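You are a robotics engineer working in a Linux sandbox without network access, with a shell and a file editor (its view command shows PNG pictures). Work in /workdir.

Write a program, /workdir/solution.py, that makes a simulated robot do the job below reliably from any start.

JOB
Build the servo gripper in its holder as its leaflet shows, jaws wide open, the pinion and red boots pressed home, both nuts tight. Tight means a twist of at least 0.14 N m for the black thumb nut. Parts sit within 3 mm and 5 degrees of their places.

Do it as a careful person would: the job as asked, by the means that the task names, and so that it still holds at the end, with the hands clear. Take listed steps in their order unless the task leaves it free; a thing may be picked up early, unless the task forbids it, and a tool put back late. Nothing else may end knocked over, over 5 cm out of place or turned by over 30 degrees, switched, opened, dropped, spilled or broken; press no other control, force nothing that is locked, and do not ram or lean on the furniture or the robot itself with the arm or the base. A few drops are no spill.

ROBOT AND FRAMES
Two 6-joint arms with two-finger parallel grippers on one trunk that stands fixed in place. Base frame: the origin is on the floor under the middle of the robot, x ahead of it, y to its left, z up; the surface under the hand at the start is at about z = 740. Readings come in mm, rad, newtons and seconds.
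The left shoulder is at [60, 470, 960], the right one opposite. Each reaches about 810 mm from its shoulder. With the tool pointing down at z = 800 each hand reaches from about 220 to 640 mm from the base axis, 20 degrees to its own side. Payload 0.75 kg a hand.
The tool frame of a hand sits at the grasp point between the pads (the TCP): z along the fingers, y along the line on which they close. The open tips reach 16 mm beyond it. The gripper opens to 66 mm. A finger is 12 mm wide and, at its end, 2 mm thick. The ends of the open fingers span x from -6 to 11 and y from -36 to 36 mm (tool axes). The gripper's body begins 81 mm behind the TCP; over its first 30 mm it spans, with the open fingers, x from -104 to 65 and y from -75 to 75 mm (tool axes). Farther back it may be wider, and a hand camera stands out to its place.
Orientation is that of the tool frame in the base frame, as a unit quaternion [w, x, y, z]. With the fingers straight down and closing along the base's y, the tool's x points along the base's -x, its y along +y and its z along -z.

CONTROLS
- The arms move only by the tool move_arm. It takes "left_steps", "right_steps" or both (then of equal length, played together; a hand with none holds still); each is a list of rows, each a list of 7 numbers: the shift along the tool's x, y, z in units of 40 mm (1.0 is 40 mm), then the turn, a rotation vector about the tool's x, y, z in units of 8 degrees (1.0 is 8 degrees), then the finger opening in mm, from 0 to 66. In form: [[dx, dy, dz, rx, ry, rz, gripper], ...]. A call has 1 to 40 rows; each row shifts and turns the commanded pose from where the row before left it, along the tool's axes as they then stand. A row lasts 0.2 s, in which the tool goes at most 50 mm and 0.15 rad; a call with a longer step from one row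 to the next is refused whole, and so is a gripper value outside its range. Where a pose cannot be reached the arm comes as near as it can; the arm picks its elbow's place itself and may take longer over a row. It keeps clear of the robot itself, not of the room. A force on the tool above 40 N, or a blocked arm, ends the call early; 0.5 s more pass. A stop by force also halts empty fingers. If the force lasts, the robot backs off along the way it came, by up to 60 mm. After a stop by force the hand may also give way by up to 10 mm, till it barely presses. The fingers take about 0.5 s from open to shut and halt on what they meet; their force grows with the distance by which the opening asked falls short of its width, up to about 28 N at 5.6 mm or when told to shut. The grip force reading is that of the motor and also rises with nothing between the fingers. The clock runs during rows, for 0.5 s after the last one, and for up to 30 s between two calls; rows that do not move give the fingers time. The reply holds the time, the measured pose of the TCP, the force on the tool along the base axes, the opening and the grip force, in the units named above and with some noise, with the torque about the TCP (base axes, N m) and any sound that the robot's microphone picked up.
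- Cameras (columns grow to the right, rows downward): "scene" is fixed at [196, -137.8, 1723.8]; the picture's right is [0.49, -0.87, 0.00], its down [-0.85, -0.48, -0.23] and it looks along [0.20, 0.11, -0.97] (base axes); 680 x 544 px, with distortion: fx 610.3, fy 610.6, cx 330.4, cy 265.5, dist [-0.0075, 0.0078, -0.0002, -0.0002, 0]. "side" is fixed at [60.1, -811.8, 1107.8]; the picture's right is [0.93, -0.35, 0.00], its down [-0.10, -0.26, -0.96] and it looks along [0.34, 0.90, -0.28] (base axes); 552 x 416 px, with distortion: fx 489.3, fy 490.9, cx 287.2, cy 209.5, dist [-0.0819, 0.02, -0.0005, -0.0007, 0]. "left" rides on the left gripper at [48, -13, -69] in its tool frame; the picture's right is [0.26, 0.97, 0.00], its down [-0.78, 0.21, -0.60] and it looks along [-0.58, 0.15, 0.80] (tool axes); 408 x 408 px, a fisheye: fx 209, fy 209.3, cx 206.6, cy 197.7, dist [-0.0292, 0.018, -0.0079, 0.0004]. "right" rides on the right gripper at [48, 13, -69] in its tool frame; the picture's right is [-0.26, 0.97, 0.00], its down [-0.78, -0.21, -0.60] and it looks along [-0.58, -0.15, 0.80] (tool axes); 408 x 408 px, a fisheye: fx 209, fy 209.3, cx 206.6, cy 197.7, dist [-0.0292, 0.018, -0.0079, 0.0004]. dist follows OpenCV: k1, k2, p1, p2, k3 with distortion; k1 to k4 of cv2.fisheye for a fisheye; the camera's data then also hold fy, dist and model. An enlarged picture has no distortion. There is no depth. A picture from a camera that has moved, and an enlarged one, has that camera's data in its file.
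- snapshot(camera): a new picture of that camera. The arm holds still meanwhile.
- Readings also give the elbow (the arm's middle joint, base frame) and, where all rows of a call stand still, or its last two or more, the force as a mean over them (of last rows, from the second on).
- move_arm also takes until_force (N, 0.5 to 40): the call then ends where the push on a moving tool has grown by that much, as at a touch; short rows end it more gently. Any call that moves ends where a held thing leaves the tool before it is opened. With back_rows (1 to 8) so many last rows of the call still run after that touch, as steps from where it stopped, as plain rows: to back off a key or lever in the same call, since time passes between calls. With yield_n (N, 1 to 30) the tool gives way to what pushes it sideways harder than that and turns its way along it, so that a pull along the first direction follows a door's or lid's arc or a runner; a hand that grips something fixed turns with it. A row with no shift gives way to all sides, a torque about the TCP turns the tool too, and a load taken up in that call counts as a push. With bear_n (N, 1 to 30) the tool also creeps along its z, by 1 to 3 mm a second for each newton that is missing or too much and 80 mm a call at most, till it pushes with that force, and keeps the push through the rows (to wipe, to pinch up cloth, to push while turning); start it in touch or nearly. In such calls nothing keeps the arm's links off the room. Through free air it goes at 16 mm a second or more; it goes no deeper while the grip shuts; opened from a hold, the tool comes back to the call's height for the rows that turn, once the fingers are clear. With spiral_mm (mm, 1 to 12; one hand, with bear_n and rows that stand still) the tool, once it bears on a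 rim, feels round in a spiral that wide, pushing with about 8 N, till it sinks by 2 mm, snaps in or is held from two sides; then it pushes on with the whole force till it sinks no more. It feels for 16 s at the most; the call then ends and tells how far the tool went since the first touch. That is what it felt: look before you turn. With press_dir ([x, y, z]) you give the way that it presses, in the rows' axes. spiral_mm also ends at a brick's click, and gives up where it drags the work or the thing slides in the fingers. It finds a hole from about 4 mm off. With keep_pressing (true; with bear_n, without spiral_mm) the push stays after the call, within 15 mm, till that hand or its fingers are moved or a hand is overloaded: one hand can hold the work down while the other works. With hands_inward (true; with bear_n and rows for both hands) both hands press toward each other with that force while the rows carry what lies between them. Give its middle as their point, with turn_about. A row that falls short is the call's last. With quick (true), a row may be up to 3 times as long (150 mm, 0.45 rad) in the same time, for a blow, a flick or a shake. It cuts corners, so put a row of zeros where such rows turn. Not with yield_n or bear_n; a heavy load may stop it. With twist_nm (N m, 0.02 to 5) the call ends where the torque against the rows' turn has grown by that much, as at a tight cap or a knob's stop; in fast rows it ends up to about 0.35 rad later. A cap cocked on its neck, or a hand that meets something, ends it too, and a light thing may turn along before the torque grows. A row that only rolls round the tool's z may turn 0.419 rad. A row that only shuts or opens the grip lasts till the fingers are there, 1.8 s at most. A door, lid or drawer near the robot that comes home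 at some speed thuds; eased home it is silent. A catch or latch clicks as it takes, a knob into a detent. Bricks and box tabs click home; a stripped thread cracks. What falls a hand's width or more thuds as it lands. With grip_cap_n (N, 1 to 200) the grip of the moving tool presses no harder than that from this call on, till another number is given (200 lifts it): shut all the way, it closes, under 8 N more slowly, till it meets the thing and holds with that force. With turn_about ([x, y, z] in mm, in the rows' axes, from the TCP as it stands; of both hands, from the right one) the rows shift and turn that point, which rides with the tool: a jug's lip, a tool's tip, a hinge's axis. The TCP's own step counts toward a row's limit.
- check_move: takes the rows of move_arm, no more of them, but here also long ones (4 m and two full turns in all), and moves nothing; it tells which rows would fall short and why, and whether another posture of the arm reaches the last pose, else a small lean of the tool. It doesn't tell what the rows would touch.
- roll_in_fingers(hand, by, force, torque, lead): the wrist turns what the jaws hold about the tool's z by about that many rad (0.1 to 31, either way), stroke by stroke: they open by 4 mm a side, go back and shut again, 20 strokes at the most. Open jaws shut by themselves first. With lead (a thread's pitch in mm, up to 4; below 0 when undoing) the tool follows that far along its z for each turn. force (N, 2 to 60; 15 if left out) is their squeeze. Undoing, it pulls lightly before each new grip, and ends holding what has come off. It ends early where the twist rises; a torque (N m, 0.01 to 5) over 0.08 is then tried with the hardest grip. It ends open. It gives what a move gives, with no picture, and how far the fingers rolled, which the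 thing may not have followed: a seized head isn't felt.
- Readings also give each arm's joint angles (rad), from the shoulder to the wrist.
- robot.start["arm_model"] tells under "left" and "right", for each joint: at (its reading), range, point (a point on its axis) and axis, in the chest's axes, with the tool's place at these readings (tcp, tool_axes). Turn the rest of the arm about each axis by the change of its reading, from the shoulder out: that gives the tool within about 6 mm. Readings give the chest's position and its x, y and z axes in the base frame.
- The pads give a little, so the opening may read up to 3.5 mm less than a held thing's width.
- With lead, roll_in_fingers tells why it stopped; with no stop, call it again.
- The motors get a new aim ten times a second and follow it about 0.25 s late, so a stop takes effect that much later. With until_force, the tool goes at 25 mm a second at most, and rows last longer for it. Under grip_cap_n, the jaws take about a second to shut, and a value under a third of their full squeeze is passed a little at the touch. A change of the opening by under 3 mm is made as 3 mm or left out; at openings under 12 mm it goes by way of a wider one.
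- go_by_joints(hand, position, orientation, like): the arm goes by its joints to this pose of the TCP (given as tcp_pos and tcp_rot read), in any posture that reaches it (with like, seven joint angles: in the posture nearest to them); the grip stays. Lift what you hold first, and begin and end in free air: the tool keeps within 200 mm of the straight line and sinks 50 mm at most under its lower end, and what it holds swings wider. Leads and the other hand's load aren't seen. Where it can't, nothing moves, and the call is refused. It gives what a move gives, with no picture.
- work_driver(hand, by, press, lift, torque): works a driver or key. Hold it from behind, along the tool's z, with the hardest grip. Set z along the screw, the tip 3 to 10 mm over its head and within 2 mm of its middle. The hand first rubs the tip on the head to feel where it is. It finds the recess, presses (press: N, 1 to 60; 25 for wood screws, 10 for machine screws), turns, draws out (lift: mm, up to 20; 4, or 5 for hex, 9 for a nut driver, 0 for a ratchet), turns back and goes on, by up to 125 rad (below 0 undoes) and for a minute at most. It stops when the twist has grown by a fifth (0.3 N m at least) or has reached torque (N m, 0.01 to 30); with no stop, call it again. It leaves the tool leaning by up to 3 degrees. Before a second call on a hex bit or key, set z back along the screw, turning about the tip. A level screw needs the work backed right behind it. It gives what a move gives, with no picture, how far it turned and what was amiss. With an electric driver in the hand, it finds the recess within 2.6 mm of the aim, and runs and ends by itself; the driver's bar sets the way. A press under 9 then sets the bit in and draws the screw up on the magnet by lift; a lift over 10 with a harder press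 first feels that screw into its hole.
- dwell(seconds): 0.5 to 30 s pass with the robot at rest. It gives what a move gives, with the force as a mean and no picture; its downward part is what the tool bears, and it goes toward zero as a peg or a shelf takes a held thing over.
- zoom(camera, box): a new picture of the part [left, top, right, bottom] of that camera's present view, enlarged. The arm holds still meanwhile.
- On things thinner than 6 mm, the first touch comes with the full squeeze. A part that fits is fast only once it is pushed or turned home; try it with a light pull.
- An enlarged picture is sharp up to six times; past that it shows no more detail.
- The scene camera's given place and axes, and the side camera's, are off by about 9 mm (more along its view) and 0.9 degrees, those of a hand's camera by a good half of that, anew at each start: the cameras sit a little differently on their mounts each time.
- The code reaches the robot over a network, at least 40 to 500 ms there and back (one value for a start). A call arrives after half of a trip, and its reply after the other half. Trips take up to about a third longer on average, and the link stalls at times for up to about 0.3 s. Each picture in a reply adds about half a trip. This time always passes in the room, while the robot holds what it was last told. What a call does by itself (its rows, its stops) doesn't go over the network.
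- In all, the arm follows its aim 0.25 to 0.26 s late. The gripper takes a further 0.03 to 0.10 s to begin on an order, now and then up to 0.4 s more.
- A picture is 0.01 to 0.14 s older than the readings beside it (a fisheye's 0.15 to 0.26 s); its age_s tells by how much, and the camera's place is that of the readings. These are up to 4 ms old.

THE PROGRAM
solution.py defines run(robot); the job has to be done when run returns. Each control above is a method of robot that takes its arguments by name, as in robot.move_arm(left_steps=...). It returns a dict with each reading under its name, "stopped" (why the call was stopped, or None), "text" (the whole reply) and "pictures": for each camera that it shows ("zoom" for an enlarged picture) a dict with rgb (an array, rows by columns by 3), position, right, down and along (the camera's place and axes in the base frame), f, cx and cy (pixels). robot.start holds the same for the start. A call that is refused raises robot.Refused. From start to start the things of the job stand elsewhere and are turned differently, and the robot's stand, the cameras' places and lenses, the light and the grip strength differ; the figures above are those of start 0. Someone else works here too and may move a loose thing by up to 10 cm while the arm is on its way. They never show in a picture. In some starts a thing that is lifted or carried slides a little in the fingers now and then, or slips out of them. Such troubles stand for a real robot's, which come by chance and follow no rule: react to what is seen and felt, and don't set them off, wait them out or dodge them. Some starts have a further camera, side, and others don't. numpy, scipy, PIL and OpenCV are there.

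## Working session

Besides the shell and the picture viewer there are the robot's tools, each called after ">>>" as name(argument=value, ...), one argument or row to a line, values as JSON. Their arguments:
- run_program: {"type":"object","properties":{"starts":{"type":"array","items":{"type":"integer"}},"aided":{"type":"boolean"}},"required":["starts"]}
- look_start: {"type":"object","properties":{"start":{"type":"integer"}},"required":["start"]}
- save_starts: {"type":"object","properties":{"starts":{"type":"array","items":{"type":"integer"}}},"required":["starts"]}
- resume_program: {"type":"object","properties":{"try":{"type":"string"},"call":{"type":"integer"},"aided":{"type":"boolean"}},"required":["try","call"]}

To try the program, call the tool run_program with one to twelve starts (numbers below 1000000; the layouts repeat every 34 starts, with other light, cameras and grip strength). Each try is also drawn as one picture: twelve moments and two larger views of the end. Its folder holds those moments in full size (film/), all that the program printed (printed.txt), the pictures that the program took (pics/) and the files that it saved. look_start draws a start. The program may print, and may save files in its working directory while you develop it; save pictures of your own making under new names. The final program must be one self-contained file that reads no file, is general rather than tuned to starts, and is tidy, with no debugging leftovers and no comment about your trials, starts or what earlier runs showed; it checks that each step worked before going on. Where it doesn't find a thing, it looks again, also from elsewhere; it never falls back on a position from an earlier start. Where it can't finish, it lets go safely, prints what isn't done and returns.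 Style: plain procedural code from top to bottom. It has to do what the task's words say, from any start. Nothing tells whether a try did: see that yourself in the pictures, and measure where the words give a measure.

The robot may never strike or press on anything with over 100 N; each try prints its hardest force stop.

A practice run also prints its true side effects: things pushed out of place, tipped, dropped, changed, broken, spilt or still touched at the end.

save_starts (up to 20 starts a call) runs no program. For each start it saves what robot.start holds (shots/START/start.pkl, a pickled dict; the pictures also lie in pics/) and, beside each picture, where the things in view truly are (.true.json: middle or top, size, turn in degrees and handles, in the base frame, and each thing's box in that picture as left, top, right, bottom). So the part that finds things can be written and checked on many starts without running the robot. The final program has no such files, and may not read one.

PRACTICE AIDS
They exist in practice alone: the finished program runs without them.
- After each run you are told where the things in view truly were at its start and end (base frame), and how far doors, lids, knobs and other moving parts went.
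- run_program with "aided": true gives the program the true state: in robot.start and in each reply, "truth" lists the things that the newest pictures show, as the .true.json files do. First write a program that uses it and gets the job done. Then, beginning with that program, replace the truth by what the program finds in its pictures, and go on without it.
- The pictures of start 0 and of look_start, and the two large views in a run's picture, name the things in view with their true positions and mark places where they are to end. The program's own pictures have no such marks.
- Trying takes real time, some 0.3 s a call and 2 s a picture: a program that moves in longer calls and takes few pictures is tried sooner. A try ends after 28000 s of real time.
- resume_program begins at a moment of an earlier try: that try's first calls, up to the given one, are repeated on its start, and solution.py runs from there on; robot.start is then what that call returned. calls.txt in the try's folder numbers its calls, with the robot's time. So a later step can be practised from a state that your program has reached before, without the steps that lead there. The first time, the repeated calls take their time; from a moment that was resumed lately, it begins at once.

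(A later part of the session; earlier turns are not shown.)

>>> run_program(
  starts=[442,460,461,462,464,466,468,469,471,472,473,470],
  aided=true,
)

```text
start 442: the program ran to its end; ended at 1591 s after 916 calls; force stops 0; side effects: none; picture: runs/053_start442/film.png
truly, at the start (base frame, mm): gripper servo middle [381.0, 93.0, 761.0], turned -78.0 degrees; guide plate middle [519.0, 86.0, 746.0], turned 10.0 degrees; gripper cover middle [408.0, -231.0, 744.0], turned 125.0 degrees; rack jaw middle [321.0, -243.0, 765.0], turned -106.0 degrees; rack jaw middle [290.0, 56.0, 765.0], turned -135.0 degrees; pinion middle [393.0, -153.0, 752.0], turned -139.0 degrees; finger boot middle [579.0, -190.0, 749.0], turned 178.0 degrees; black thumb nut middle [414.0, -96.0, 748.0], turned -86.0 degrees; finger boot middle [504.0, -173.0, 749.0], turned 71.0 degrees; black thumb nut middle [594.0, -49.0, 748.0], turned -105.0 degrees; battery middle [328.0, -325.0, 747.0], turned -86.0 degrees; yellow gear motor middle [405.0, -325.0, 751.0], turned -90.0 degrees; battery middle [286.0, -325.0, 747.0], turned -93.0 degrees; rover wheel middle [406.0, -405.0, 771.0], turned 0.0 degrees; bumper middle [303.0, -435.0, 749.0], turned -96.0 degrees; gripper housing middle [485.0, -55.0, 778.0], turned -90.0 degrees
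truly, at the end (base frame, mm): gripper servo middle [485.0, -64.0, 769.0], turned -90.0 degrees; guide plate middle [486.0, -54.0, 792.0], turned -90.0 degrees; gripper cover middle [485.0, -54.0, 802.0], turned -90.0 degrees; rack jaw middle [491.0, -69.0, 814.0], turned -90.0 degrees; rack jaw middle [479.0, -39.0, 814.0], turned 90.0 degrees; pinion middle [485.0, -54.0, 798.0], turned -90.0 degrees; finger boot middle [485.0, -14.0, 831.0], turned 90.0 degrees; black thumb nut middle [518.0, -54.0, 814.0], turned -66.0 degrees; finger boot middle [485.0, -94.0, 831.0], turned -90.0 degrees; black thumb nut middle [452.0, -54.0, 814.0], turned -98.0 degrees; bumper middle [303.0, -435.0, 749.0], turned -96.0 degrees; spacer sleeve middle [310.0, -520.0, 754.0], turned 90.0 degrees; rover wheel middle [406.0, -405.0, 771.0], turned 0.0 degrees; spacer sleeve middle [316.0, -570.0, 754.0], turned 90.0 degrees; spacer sleeve middle [310.0, -620.0, 754.0], turned 90.0 degrees; battery middle [286.0, -325.0, 747.0], turned -93.0 degrees
The gripper is built.

start 460: the program ran to its end; ended at 1521 s after 1019 calls; force stops 0; side effects: none; picture: runs/053_start460/film.png
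truly, at the start (base frame, mm): gripper servo middle [439.0, -246.0, 761.0], turned -2.0 degrees; guide plate middle [591.0, 90.0, 746.0], turned -94.0 degrees; gripper cover middle [372.0, 21.0, 744.0], turned -107.0 degrees; rack jaw middle [419.0, -53.0, 765.0], turned 171.0 degrees; rack jaw middle [320.0, -149.0, 765.0], turned 64.0 degrees; pinion middle [400.0, -174.0, 752.0], turned 126.0 degrees; finger boot middle [564.0, -190.0, 749.0], turned 145.0 degrees; black thumb nut middle [336.0, 83.0, 748.0], turned 121.0 degrees; finger boot middle [317.0, -214.0, 749.0], turned -28.0 degrees; black thumb nut middle [621.0, -239.0, 748.0], turned 163.0 degrees; rover wheel middle [456.0, -405.0, 771.0], turned 0.0 degrees; yellow gear motor middle [455.0, -325.0, 751.0], turned -90.0 degrees; battery middle [378.0, -325.0, 747.0], turned -86.0 degrees; battery middle [336.0, -325.0, 747.0], turned -93.0 degrees; bumper middle [353.0, -435.0, 749.0], turned -96.0 degrees; controller deck middle [596.0, -346.0, 750.0], turned -93.0 degrees
truly, at the end (base frame, mm): gripper servo middle [535.0, -64.0, 769.0], turned -90.0 degrees; guide plate middle [536.0, -55.0, 792.0], turned -90.0 degrees; gripper cover middle [535.0, -55.0, 802.0], turned -90.0 degrees; rack jaw middle [543.0, -69.0, 814.0], turned -90.0 degrees; rack jaw middle [530.0, -39.0, 814.0], turned 90.0 degrees; pinion middle [535.0, -54.0, 798.0], turned 31.0 degrees; finger boot middle [536.0, -14.0, 831.0], turned -90.0 degrees; black thumb nut middle [568.0, -55.0, 814.0], turned 36.0 degrees; finger boot middle [537.0, -94.0, 831.0], turned -90.0 degrees; black thumb nut middle [502.0, -55.0, 814.0], turned 97.0 degrees; bumper middle [353.0, -435.0, 749.0], turned -96.0 degrees; spacer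 sleeve middle [360.0, -520.0, 754.0], turned 90.0 degrees; spacer sleeve middle [366.0, -570.0, 754.0], turned 90.0 degrees; rover wheel middle [456.0, -405.0, 771.0], turned 0.0 degrees; battery middle [336.0, -325.0, 747.0], turned -93.0 degrees; spacer sleeve middle [360.0, -620.0, 754.0], turned 90.0 degrees
The gripper is built.

start 461: the program ran to its end; ended at 2695 s after 1917 calls; force stops 0; side effects: none; picture: runs/053_start461/film.png
truly, at the start (base frame, mm): gripper servo middle [426.0, -51.0, 761.0], turned -155.0 degrees; guide plate middle [653.0, 136.0, 746.0], turned -76.0 degrees; gripper cover middle [514.0, -184.0, 744.0], turned -46.0 degrees; rack jaw middle [492.0, 122.0, 765.0], turned -114.0 degrees; rack jaw middle [433.0, 119.0, 765.0], turned -98.0 degrees; pinion middle [681.0, -106.0, 752.0], turned -152.0 degrees; finger boot middle [570.0, -104.0, 749.0], turned -153.0 degrees; black thumb nut middle [390.0, 12.0, 748.0], turned -119.0 degrees; finger boot middle [388.0, -182.0, 749.0], turned 49.0 degrees; black thumb nut middle [378.0, 163.0, 748.0], turned 36.0 degrees; battery middle [386.0, -275.0, 747.0], turned -93.0 degrees; battery middle [428.0, -275.0, 747.0], turned -86.0 degrees; yellow gear motor middle [505.0, -275.0, 751.0], turned -90.0 degrees; bumper middle [403.0, -385.0, 749.0], turned -96.0 degrees; rover wheel middle [506.0, -355.0, 771.0], turned 0.0 degrees; gripper housing middle [585.0, -5.0, 778.0], turned -90.0 degrees
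truly, at the end (base frame, mm): gripper servo middle [585.0, -15.0, 769.0], turned -90.0 degrees; guide plate middle [585.0, -5.0, 792.0], turned -90.0 degrees; gripper cover middle [584.0, -5.0, 802.0], turned 89.0 degrees; rack jaw middle [579.0, 10.0, 814.0], turned 90.0 degrees; rack jaw middle [591.0, -20.0, 814.0], turned -90.0 degrees; pinion middle [585.0, -5.0, 798.0], turned -120.0 degrees; finger boot middle [585.0, 35.0, 831.0], turned 90.0 degrees; black thumb nut middle [618.0, -5.0, 814.0], turned 150.0 degrees; finger boot middle [585.0, -45.0, 833.0], turned -90.0 degrees; black thumb nut middle [552.0, -5.0, 814.0], turned -10.0 degrees; spacer sleeve middle [410.0, -470.0, 754.0], turned 90.0 degrees; spacer sleeve middle [416.0, -520.0, 754.0], turned 90.0 degrees; bumper middle [403.0, -385.0, 749.0], turned -96.0 degrees; spacer sleeve middle [410.0, -570.0, 754.0], turned 90.0 degrees; rover wheel middle [506.0, -355.0, 771.0], turned 0.0 degrees; battery middle [386.0, -275.0, 747.0], turned -93.0 degrees
The gripper is built.

start 462: the program ran to its end; ended at 1595 s after 892 calls; force stops 0; side effects: none; picture: runs/053_start462/film.png
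truly, at the start (base frame, mm): gripper servo middle [603.0, -117.0, 761.0], turned 69.0 degrees; guide plate middle [468.0, 82.0, 746.0], turned 27.0 degrees; gripper cover middle [551.0, -212.0, 744.0], turned 138.0 degrees; rack jaw middle [359.0, -107.0, 765.0], turned -52.0 degrees; rack jaw middle [300.0, 19.0, 765.0], turned 14.0 degrees; pinion middle [287.0, -227.0, 752.0], turned 122.0 degrees; finger boot middle [285.0, 109.0, 749.0], turned -29.0 degrees; black thumb nut middle [400.0, -221.0, 748.0], turned 118.0 degrees; finger boot middle [578.0, 7.0, 749.0], turned -160.0 degrees; black thumb nut middle [453.0, -161.0, 748.0], turned -30.0 degrees; yellow gear motor middle [405.0, -325.0, 751.0], turned -90.0 degrees; gripper housing middle [485.0, -55.0, 778.0], turned -90.0 degrees; battery middle [328.0, -325.0, 747.0], turned -86.0 degrees; battery middle [286.0, -325.0, 747.0], turned -93.0 degrees; rover wheel middle [406.0, -405.0, 771.0], turned 0.0 degrees; controller deck middle [546.0, -346.0, 750.0], turned -93.0 degrees
truly, at the end (base frame, mm): gripper servo middle [485.0, -65.0, 769.0], turned -90.0 degrees; guide plate middle [485.0, -55.0, 792.0], turned 90.0 degrees; gripper cover middle [484.0, -55.0, 802.0], turned 90.0 degrees; rack jaw middle [491.0, -69.0, 814.0], turned -90.0 degrees; rack jaw middle [479.0, -40.0, 814.0], turned 90.0 degrees; pinion middle [485.0, -55.0, 798.0], turned 15.0 degrees; finger boot middle [485.0, -94.0, 831.0], turned 90.0 degrees; black thumb nut middle [452.0, -55.0, 814.0], turned 34.0 degrees; finger boot middle [485.0, -15.0, 831.0], turned 90.0 degrees; black thumb nut middle [518.0, -55.0, 814.0], turned -8.0 degrees; bumper middle [303.0, -435.0, 749.0], turned -96.0 degrees; spacer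 sleeve middle [310.0, -520.0, 754.0], turned 90.0 degrees; rover wheel middle [406.0, -405.0, 771.0], turned 0.0 degrees; spacer sleeve middle [316.0, -570.0, 754.0], turned 90.0 degrees; battery middle [286.0, -325.0, 747.0], turned -93.0 degrees; spacer sleeve middle [310.0, -620.0, 754.0], turned 90.0 degrees
The gripper is built.

start 464: the program ran to its end; ended at 1342 s after 827 calls; force stops 0; side effects: none; picture: runs/053_start464/film.png
truly, at the start (base frame, mm): gripper servo middle [431.0, 212.0, 761.0], turned 97.0 degrees; guide plate middle [572.0, 213.0, 746.0], turned -109.0 degrees; gripper cover middle [519.0, -30.0, 744.0], turned -57.0 degrees; rack jaw middle [377.0, -47.0, 765.0], turned 52.0 degrees; rack jaw middle [339.0, 208.0, 765.0], turned 45.0 degrees; pinion middle [480.0, 204.0, 752.0], turned 137.0 degrees; finger boot middle [398.0, 66.0, 749.0], turned -60.0 degrees; black thumb nut middle [335.0, 103.0, 748.0], turned 178.0 degrees; finger boot middle [305.0, -92.0, 749.0], turned -154.0 degrees; black thumb nut middle [585.0, 104.0, 748.0], turned -84.0 degrees; battery middle [286.0, -175.0, 747.0], turned -93.0 degrees; battery middle [328.0, -175.0, 747.0], turned -86.0 degrees; yellow gear motor middle [405.0, -175.0, 751.0], turned -90.0 degrees; gripper housing middle [485.0, 95.0, 778.0], turned -90.0 degrees; rover wheel middle [406.0, -255.0, 771.0], turned 0.0 degrees; bumper middle [303.0, -285.0, 749.0], turned -96.0 degrees
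truly, at the end (base frame, mm): gripper servo middle [485.0, 85.0, 769.0], turned -90.0 degrees; guide plate middle [485.0, 95.0, 792.0], turned -90.0 degrees; gripper cover middle [484.0, 96.0, 802.0], turned -90.0 degrees; rack jaw middle [479.0, 111.0, 814.0], turned 90.0 degrees; rack jaw middle [490.0, 80.0, 814.0], turned -90.0 degrees; pinion middle [485.0, 95.0, 798.0], turned 45.0 degrees; finger boot middle [485.0, 136.0, 831.0], turned 90.0 degrees; black thumb nut middle [517.0, 95.0, 814.0], turned 107.0 degrees; finger boot middle [484.0, 55.0, 831.0], turned -90.0 degrees; black thumb nut middle [451.0, 95.0, 814.0], turned -26.0 degrees; spacer sleeve middle [310.0, -470.0, 754.0], turned 90.0 degrees; spacer sleeve middle [316.0, -420.0, 754.0], turned 90.0 degrees; spacer sleeve middle [310.0, -370.0, 754.0], turned 90.0 degrees; rover chassis middle [480.0, -420.0, 780.0], turned -90.0 degrees; bumper middle [303.0, -285.0, 749.0], turned -96.0 degrees; rover wheel middle [406.0, -255.0, 771.0], turned 0.0 degrees
The gripper is built.

start 466: the program ran to its end; ended at 1645 s after 903 calls; force stops 0; side effects: none; picture: runs/053_start466/film.png
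truly, at the start (base frame, mm): gripper servo middle [485.0, -112.0, 761.0], turned 80.0 degrees; guide plate middle [554.0, 165.0, 746.0], turned -25.0 degrees; gripper cover middle [370.0, -82.0, 744.0], turned -167.0 degrees; rack jaw middle [390.0, 147.0, 765.0], turned 5.0 degrees; rack jaw middle [340.0, 48.0, 765.0], turned 43.0 degrees; pinion middle [277.0, 132.0, 752.0], turned 164.0 degrees; finger boot middle [324.0, 146.0, 749.0], turned -150.0 degrees; black thumb nut middle [296.0, -27.0, 748.0], turned -24.0 degrees; finger boot middle [586.0, -52.0, 749.0], turned -18.0 degrees; black thumb nut middle [575.0, 68.0, 748.0], turned -179.0 degrees; yellow gear motor middle [405.0, -225.0, 751.0], turned -90.0 degrees; battery middle [328.0, -225.0, 747.0], turned -86.0 degrees; rover wheel middle [406.0, -305.0, 771.0], turned 0.0 degrees; battery middle [286.0, -225.0, 747.0], turned -93.0 degrees; controller deck middle [546.0, -246.0, 750.0], turned -93.0 degrees; bumper middle [303.0, -335.0, 749.0], turned -96.0 degrees
truly, at the end (base frame, mm): gripper servo middle [485.0, 35.0, 769.0], turned -90.0 degrees; guide plate middle [485.0, 46.0, 792.0], turned -90.0 degrees; gripper cover middle [484.0, 46.0, 802.0], turned -90.0 degrees; rack jaw middle [491.0, 31.0, 814.0], turned -90.0 degrees; rack jaw middle [479.0, 61.0, 814.0], turned 90.0 degrees; pinion middle [485.0, 45.0, 798.0], turned -60.0 degrees; finger boot middle [485.0, 6.0, 831.0], turned 90.0 degrees; black thumb nut middle [517.0, 46.0, 814.0], turned 5.0 degrees; finger boot middle [484.0, 86.0, 831.0], turned 91.0 degrees; black thumb nut middle [451.0, 46.0, 814.0], turned -86.0 degrees; spacer sleeve middle [316.0, -470.0, 754.0], turned 90.0 degrees; spacer sleeve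 middle [310.0, -520.0, 754.0], turned 90.0 degrees; spacer sleeve middle [310.0, -420.0, 754.0], turned 90.0 degrees; bumper middle [303.0, -335.0, 749.0], turned -96.0 degrees; rover chassis middle [480.0, -470.0, 780.0], turned -90.0 degrees; rover wheel middle [406.0, -305.0, 771.0], turned 0.0 degrees
The gripper is built.

start 468: the program ran to its end; ended at 1468 s after 1070 calls; force stops 0; side effects: none; picture: runs/053_start468/film.png
truly, at the start (base frame, mm): gripper servo middle [632.0, -168.0, 761.0], turned -171.0 degrees; guide plate middle [522.0, 118.0, 746.0], turned -80.0 degrees; gripper cover middle [432.0, -109.0, 744.0], turned -115.0 degrees; rack jaw middle [320.0, 47.0, 765.0], turned 159.0 degrees; rack jaw middle [336.0, -85.0, 765.0], turned -80.0 degrees; pinion middle [396.0, 16.0, 752.0], turned 86.0 degrees; finger boot middle [345.0, 127.0, 749.0], turned -165.0 degrees; black thumb nut middle [604.0, -100.0, 748.0], turned 170.0 degrees; finger boot middle [338.0, -169.0, 749.0], turned -139.0 degrees; black thumb nut middle [628.0, 15.0, 748.0], turned -116.0 degrees; gripper housing middle [535.0, -5.0, 778.0], turned -90.0 degrees; rover wheel middle [456.0, -355.0, 771.0], turned 0.0 degrees; battery middle [378.0, -275.0, 747.0], turned -86.0 degrees; battery middle [336.0, -275.0, 747.0], turned -93.0 degrees; yellow gear motor middle [455.0, -275.0, 751.0], turned -90.0 degrees; bumper middle [353.0, -385.0, 749.0], turned -96.0 degrees
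truly, at the end (base frame, mm): gripper servo middle [535.0, -16.0, 769.0], turned -91.0 degrees; guide plate middle [535.0, -5.0, 792.0], turned -90.0 degrees; gripper cover middle [534.0, -5.0, 802.0], turned -90.0 degrees; rack jaw middle [529.0, 9.0, 814.0], turned 90.0 degrees; rack jaw middle [541.0, -21.0, 814.0], turned -90.0 degrees; pinion middle [535.0, -6.0, 798.0], turned 28.0 degrees; finger boot middle [535.0, 34.0, 831.0], turned 90.0 degrees; black thumb nut middle [502.0, -5.0, 814.0], turned 158.0 degrees; finger boot middle [535.0, -46.0, 831.0], turned -90.0 degrees; black thumb nut middle [568.0, -5.0, 814.0], turned 66.0 degrees; spacer sleeve middle [360.0, -470.0, 754.0], turned 90.0 degrees; spacer sleeve middle [366.0, -520.0, 754.0], turned 90.0 degrees; bumper middle [353.0, -385.0, 749.0], turned -96.0 degrees; spacer sleeve middle [360.0, -570.0, 754.0], turned 90.0 degrees; rover wheel middle [456.0, -355.0, 771.0], turned 0.0 degrees; battery middle [336.0, -275.0, 747.0], turned -93.0 degrees
The gripper is built.

start 469: the program ran to its end; ended at 1715 s after 992 calls; force stops 0; side effects: none; picture: runs/053_start469/film.png
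truly, at the start (base frame, mm): gripper servo middle [524.0, -99.0, 761.0], turned 71.0 degrees; guide plate middle [556.0, 158.0, 746.0], turned -11.0 degrees; gripper cover middle [374.0, -111.0, 744.0], turned 167.0 degrees; rack jaw middle [401.0, 183.0, 765.0], turned 114.0 degrees; rack jaw middle [333.0, 61.0, 765.0], turned 81.0 degrees; pinion middle [277.0, -53.0, 752.0], turned -141.0 degrees; finger boot middle [275.0, 151.0, 749.0], turned 112.0 degrees; black thumb nut middle [343.0, 180.0, 748.0], turned -37.0 degrees; finger boot middle [474.0, -92.0, 749.0], turned 111.0 degrees; black thumb nut middle [600.0, -134.0, 748.0], turned 156.0 degrees; gripper housing middle [485.0, 45.0, 778.0], turned -90.0 degrees; battery middle [328.0, -225.0, 747.0], turned -86.0 degrees; battery middle [286.0, -225.0, 747.0], turned -93.0 degrees; yellow gear motor middle [405.0, -225.0, 751.0], turned -90.0 degrees; rover wheel middle [406.0, -305.0, 771.0], turned 0.0 degrees; bumper middle [303.0, -335.0, 749.0], turned -96.0 degrees
truly, at the end (base frame, mm): gripper servo middle [486.0, 34.0, 769.0], turned -90.0 degrees; guide plate middle [486.0, 45.0, 792.0], turned -90.0 degrees; gripper cover middle [485.0, 45.0, 802.0], turned -90.0 degrees; rack jaw middle [480.0, 59.0, 814.0], turned 90.0 degrees; rack jaw middle [492.0, 29.0, 814.0], turned -90.0 degrees; pinion middle [486.0, 44.0, 798.0], turned -60.0 degrees; finger boot middle [486.0, 4.0, 831.0], turned -90.0 degrees; black thumb nut middle [518.0, 45.0, 814.0], turned 59.0 degrees; finger boot middle [486.0, 84.0, 831.0], turned 89.0 degrees; black thumb nut middle [452.0, 45.0, 814.0], turned -158.0 degrees; spacer sleeve middle [316.0, -470.0, 754.0], turned 90.0 degrees; spacer sleeve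 middle [310.0, -420.0, 754.0], turned 90.0 degrees; spacer sleeve middle [310.0, -520.0, 754.0], turned 90.0 degrees; bumper middle [303.0, -335.0, 749.0], turned -96.0 degrees; rover chassis middle [480.0, -470.0, 780.0], turned -90.0 degrees; rover wheel middle [406.0, -305.0, 771.0], turned 0.0 degrees
The gripper is built.

start 471: the program ran to its end; ended at 1359 s after 884 calls; force stops 0; side effects: none; picture: runs/053_start471/film.png
truly, at the start (base frame, mm): gripper servo middle [290.0, -248.0, 761.0], turned 162.0 degrees; guide plate middle [506.0, 92.0, 746.0], turned 95.0 degrees; gripper cover middle [374.0, -187.0, 744.0], turned 88.0 degrees; rack jaw middle [368.0, 69.0, 765.0], turned -143.0 degrees; rack jaw middle [339.0, -94.0, 765.0], turned 9.0 degrees; pinion middle [592.0, 92.0, 752.0], turned 47.0 degrees; finger boot middle [538.0, -152.0, 749.0], turned 180.0 degrees; black thumb nut middle [476.0, -158.0, 748.0], turned -102.0 degrees; finger boot middle [309.0, -19.0, 749.0], turned 121.0 degrees; black thumb nut middle [373.0, -22.0, 748.0], turned -68.0 degrees; gripper housing middle [485.0, -55.0, 778.0], turned -90.0 degrees; rover wheel middle [406.0, -405.0, 771.0], turned 0.0 degrees; yellow gear motor middle [405.0, -325.0, 751.0], turned -90.0 degrees; battery middle [328.0, -325.0, 747.0], turned -86.0 degrees; battery middle [286.0, -325.0, 747.0], turned -93.0 degrees; controller deck middle [546.0, -346.0, 750.0], turned -93.0 degrees
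truly, at the end (base frame, mm): gripper servo middle [485.0, -65.0, 769.0], turned -90.0 degrees; guide plate middle [486.0, -55.0, 792.0], turned 90.0 degrees; gripper cover middle [485.0, -55.0, 802.0], turned 90.0 degrees; rack jaw middle [479.0, -40.0, 814.0], turned 90.0 degrees; rack jaw middle [492.0, -69.0, 814.0], turned -90.0 degrees; pinion middle [485.0, -55.0, 798.0], turned 0.0 degrees; finger boot middle [485.0, -15.0, 831.0], turned 90.0 degrees; black thumb nut middle [452.0, -55.0, 814.0], turned -104.0 degrees; finger boot middle [486.0, -94.0, 831.0], turned -90.0 degrees; black thumb nut middle [518.0, -55.0, 814.0], turned 142.0 degrees; spacer sleeve middle [310.0, -520.0, 754.0], turned 90.0 degrees; bumper middle [303.0, -435.0, 749.0], turned -96.0 degrees; rover wheel middle [406.0, -405.0, 771.0], turned 0.0 degrees; spacer sleeve middle [316.0, -570.0, 754.0], turned 90.0 degrees; spacer sleeve middle [310.0, -620.0, 754.0], turned 90.0 degrees; battery middle [286.0, -325.0, 747.0], turned -93.0 degrees
The gripper is built.

start 472: the program ran to its end; ended at 1634 s after 948 calls; force stops 0; side effects: none; picture: runs/053_start472/film.png
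truly, at the start (base frame, mm): gripper servo middle [583.0, 43.0, 761.0], turned -104.0 degrees; guide plate middle [499.0, 180.0, 746.0], turned -82.0 degrees; gripper cover middle [470.0, -133.0, 744.0], turned -74.0 degrees; rack jaw middle [367.0, 79.0, 765.0], turned -73.0 degrees; rack jaw middle [405.0, 180.0, 765.0], turned 66.0 degrees; pinion middle [327.0, 9.0, 752.0], turned -20.0 degrees; finger boot middle [311.0, -79.0, 749.0], turned 59.0 degrees; black thumb nut middle [285.0, 31.0, 748.0], turned -87.0 degrees; finger boot middle [554.0, -71.0, 749.0], turned 166.0 degrees; black thumb nut middle [342.0, 197.0, 748.0], turned 159.0 degrees; battery middle [328.0, -225.0, 747.0], turned -86.0 degrees; battery middle [286.0, -225.0, 747.0], turned -93.0 degrees; yellow gear motor middle [405.0, -225.0, 751.0], turned -90.0 degrees; gripper housing middle [485.0, 45.0, 778.0], turned -90.0 degrees; rover wheel middle [406.0, -305.0, 771.0], turned 0.0 degrees; bumper middle [303.0, -335.0, 749.0], turned -96.0 degrees
truly, at the end (base frame, mm): gripper servo middle [485.0, 35.0, 769.0], turned -90.0 degrees; guide plate middle [485.0, 45.0, 792.0], turned -90.0 degrees; gripper cover middle [484.0, 45.0, 802.0], turned -90.0 degrees; rack jaw middle [479.0, 60.0, 814.0], turned 90.0 degrees; rack jaw middle [491.0, 30.0, 814.0], turned -89.0 degrees; pinion middle [485.0, 45.0, 798.0], turned -74.0 degrees; finger boot middle [485.0, 5.0, 831.0], turned -89.0 degrees; black thumb nut middle [518.0, 45.0, 814.0], turned -4.0 degrees; finger boot middle [485.0, 85.0, 831.0], turned 90.0 degrees; black thumb nut middle [452.0, 45.0, 814.0], turned 171.0 degrees; spacer sleeve middle [316.0, -470.0, 754.0], turned 90.0 degrees; spacer sleeve middle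 [310.0, -420.0, 754.0], turned 90.0 degrees; spacer sleeve middle [310.0, -520.0, 754.0], turned 90.0 degrees; bumper middle [303.0, -335.0, 749.0], turned -96.0 degrees; rover chassis middle [480.0, -470.0, 780.0], turned -90.0 degrees; rover wheel middle [406.0, -305.0, 771.0], turned 0.0 degrees
The gripper is built.

start 473: the program ran to its end; ended at 2392 s after 1050 calls; force stops 0; side effects: none; picture: runs/053_start473/film.png
truly, at the start (base frame, mm): gripper servo middle [602.0, 114.0, 761.0], turned 82.0 degrees; guide plate middle [450.0, 167.0, 746.0], turned -108.0 degrees; gripper cover middle [419.0, -69.0, 744.0], turned -103.0 degrees; rack jaw middle [419.0, -141.0, 765.0], turned 154.0 degrees; rack jaw middle [319.0, 190.0, 765.0], turned 2.0 degrees; pinion middle [325.0, 44.0, 752.0], turned 110.0 degrees; finger boot middle [300.0, -145.0, 749.0], turned -115.0 degrees; black thumb nut middle [299.0, -89.0, 748.0], turned -168.0 degrees; finger boot middle [375.0, 43.0, 749.0], turned -44.0 degrees; black thumb nut middle [607.0, -58.0, 748.0], turned 105.0 degrees; gripper housing middle [485.0, 45.0, 778.0], turned -90.0 degrees; battery middle [286.0, -225.0, 747.0], turned -93.0 degrees; battery middle [328.0, -225.0, 747.0], turned -86.0 degrees; yellow gear motor middle [405.0, -225.0, 751.0], turned -90.0 degrees; rover wheel middle [406.0, -305.0, 771.0], turned 0.0 degrees; bumper middle [303.0, -335.0, 749.0], turned -96.0 degrees
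truly, at the end (base frame, mm): gripper servo middle [602.0, 114.0, 761.0], turned 82.0 degrees; guide plate middle [450.0, 167.0, 746.0], turned -108.0 degrees; gripper cover middle [419.0, -69.0, 744.0], turned -103.0 degrees; rack jaw middle [419.0, -141.0, 765.0], turned 154.0 degrees; rack jaw middle [319.0, 190.0, 765.0], turned 2.0 degrees; pinion middle [325.0, 44.0, 752.0], turned 110.0 degrees; finger boot middle [300.0, -145.0, 749.0], turned -115.0 degrees; black thumb nut middle [299.0, -89.0, 748.0], turned -168.0 degrees; finger boot middle [375.0, 43.0, 749.0], turned -44.0 degrees; black thumb nut middle [607.0, -58.0, 748.0], turned 105.0 degrees; spacer sleeve middle [316.0, -470.0, 754.0], turned 90.0 degrees; spacer sleeve middle [310.0, -420.0, 754.0], turned 90.0 degrees; spacer sleeve middle [310.0, -520.0, 754.0], turned 90.0 degrees; bumper middle [303.0, -335.0, 749.0], turned -96.0 degrees; rover chassis middle [480.0, -470.0, 780.0], turned -90.0 degrees; rover wheel middle [406.0, -305.0, 771.0], turned 0.0 degrees
not built in: servo, plate, pinion, rack, rack, cover, nut, nut, boot, boot

start 470: the program ran to its end; ended at 1727 s after 1003 calls; force stops 0; side effects: none; picture: runs/053_start470/film.png
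truly, at the start (base frame, mm): gripper servo middle [584.0, -175.0, 761.0], turned 54.0 degrees; guide plate middle [547.0, 135.0, 746.0], turned -10.0 degrees; gripper cover middle [437.0, -89.0, 744.0], turned -89.0 degrees; rack jaw middle [410.0, 22.0, 765.0], turned -156.0 degrees; rack jaw middle [325.0, 5.0, 765.0], turned 16.0 degrees; pinion middle [627.0, -36.0, 752.0], turned -167.0 degrees; finger boot middle [432.0, 131.0, 749.0], turned -174.0 degrees; black thumb nut middle [646.0, -93.0, 748.0], turned 94.0 degrees; finger boot middle [318.0, 156.0, 749.0], turned -127.0 degrees; black thumb nut middle [585.0, -99.0, 748.0], turned 35.0 degrees; spacer sleeve middle [360.0, -570.0, 754.0], turned 90.0 degrees; spacer sleeve middle [366.0, -520.0, 754.0], turned 90.0 degrees; gripper housing middle [535.0, -5.0, 778.0], turned -90.0 degrees; spacer sleeve middle [360.0, -470.0, 754.0], turned 90.0 degrees; rover chassis middle [530.0, -520.0, 780.0], turned -90.0 degrees; bumper middle [353.0, -385.0, 749.0], turned -96.0 degrees
truly, at the end (base frame, mm): gripper servo middle [535.0, -15.0, 769.0], turned -90.0 degrees; guide plate middle [536.0, -5.0, 792.0], turned -90.0 degrees; gripper cover middle [534.0, -5.0, 802.0], turned -90.0 degrees; rack jaw middle [530.0, 10.0, 814.0], turned 90.0 degrees; rack jaw middle [541.0, -19.0, 814.0], turned -90.0 degrees; pinion middle [535.0, -5.0, 798.0], turned 165.0 degrees; finger boot middle [535.0, 35.0, 831.0], turned 90.0 degrees; black thumb nut middle [502.0, -5.0, 814.0], turned 44.0 degrees; finger boot middle [535.0, -44.0, 831.0], turned 90.0 degrees; black thumb nut middle [568.0, -5.0, 814.0], turned -27.0 degrees; spacer sleeve middle [360.0, -470.0, 754.0], turned 90.0 degrees; spacer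 sleeve middle [366.0, -520.0, 754.0], turned 90.0 degrees; bumper middle [353.0, -385.0, 749.0], turned -96.0 degrees; spacer sleeve middle [360.0, -570.0, 754.0], turned 90.0 degrees; rover wheel middle [456.0, -355.0, 771.0], turned 0.0 degrees; battery middle [336.0, -275.0, 747.0], turned -93.0 degrees
The gripper is built.
```

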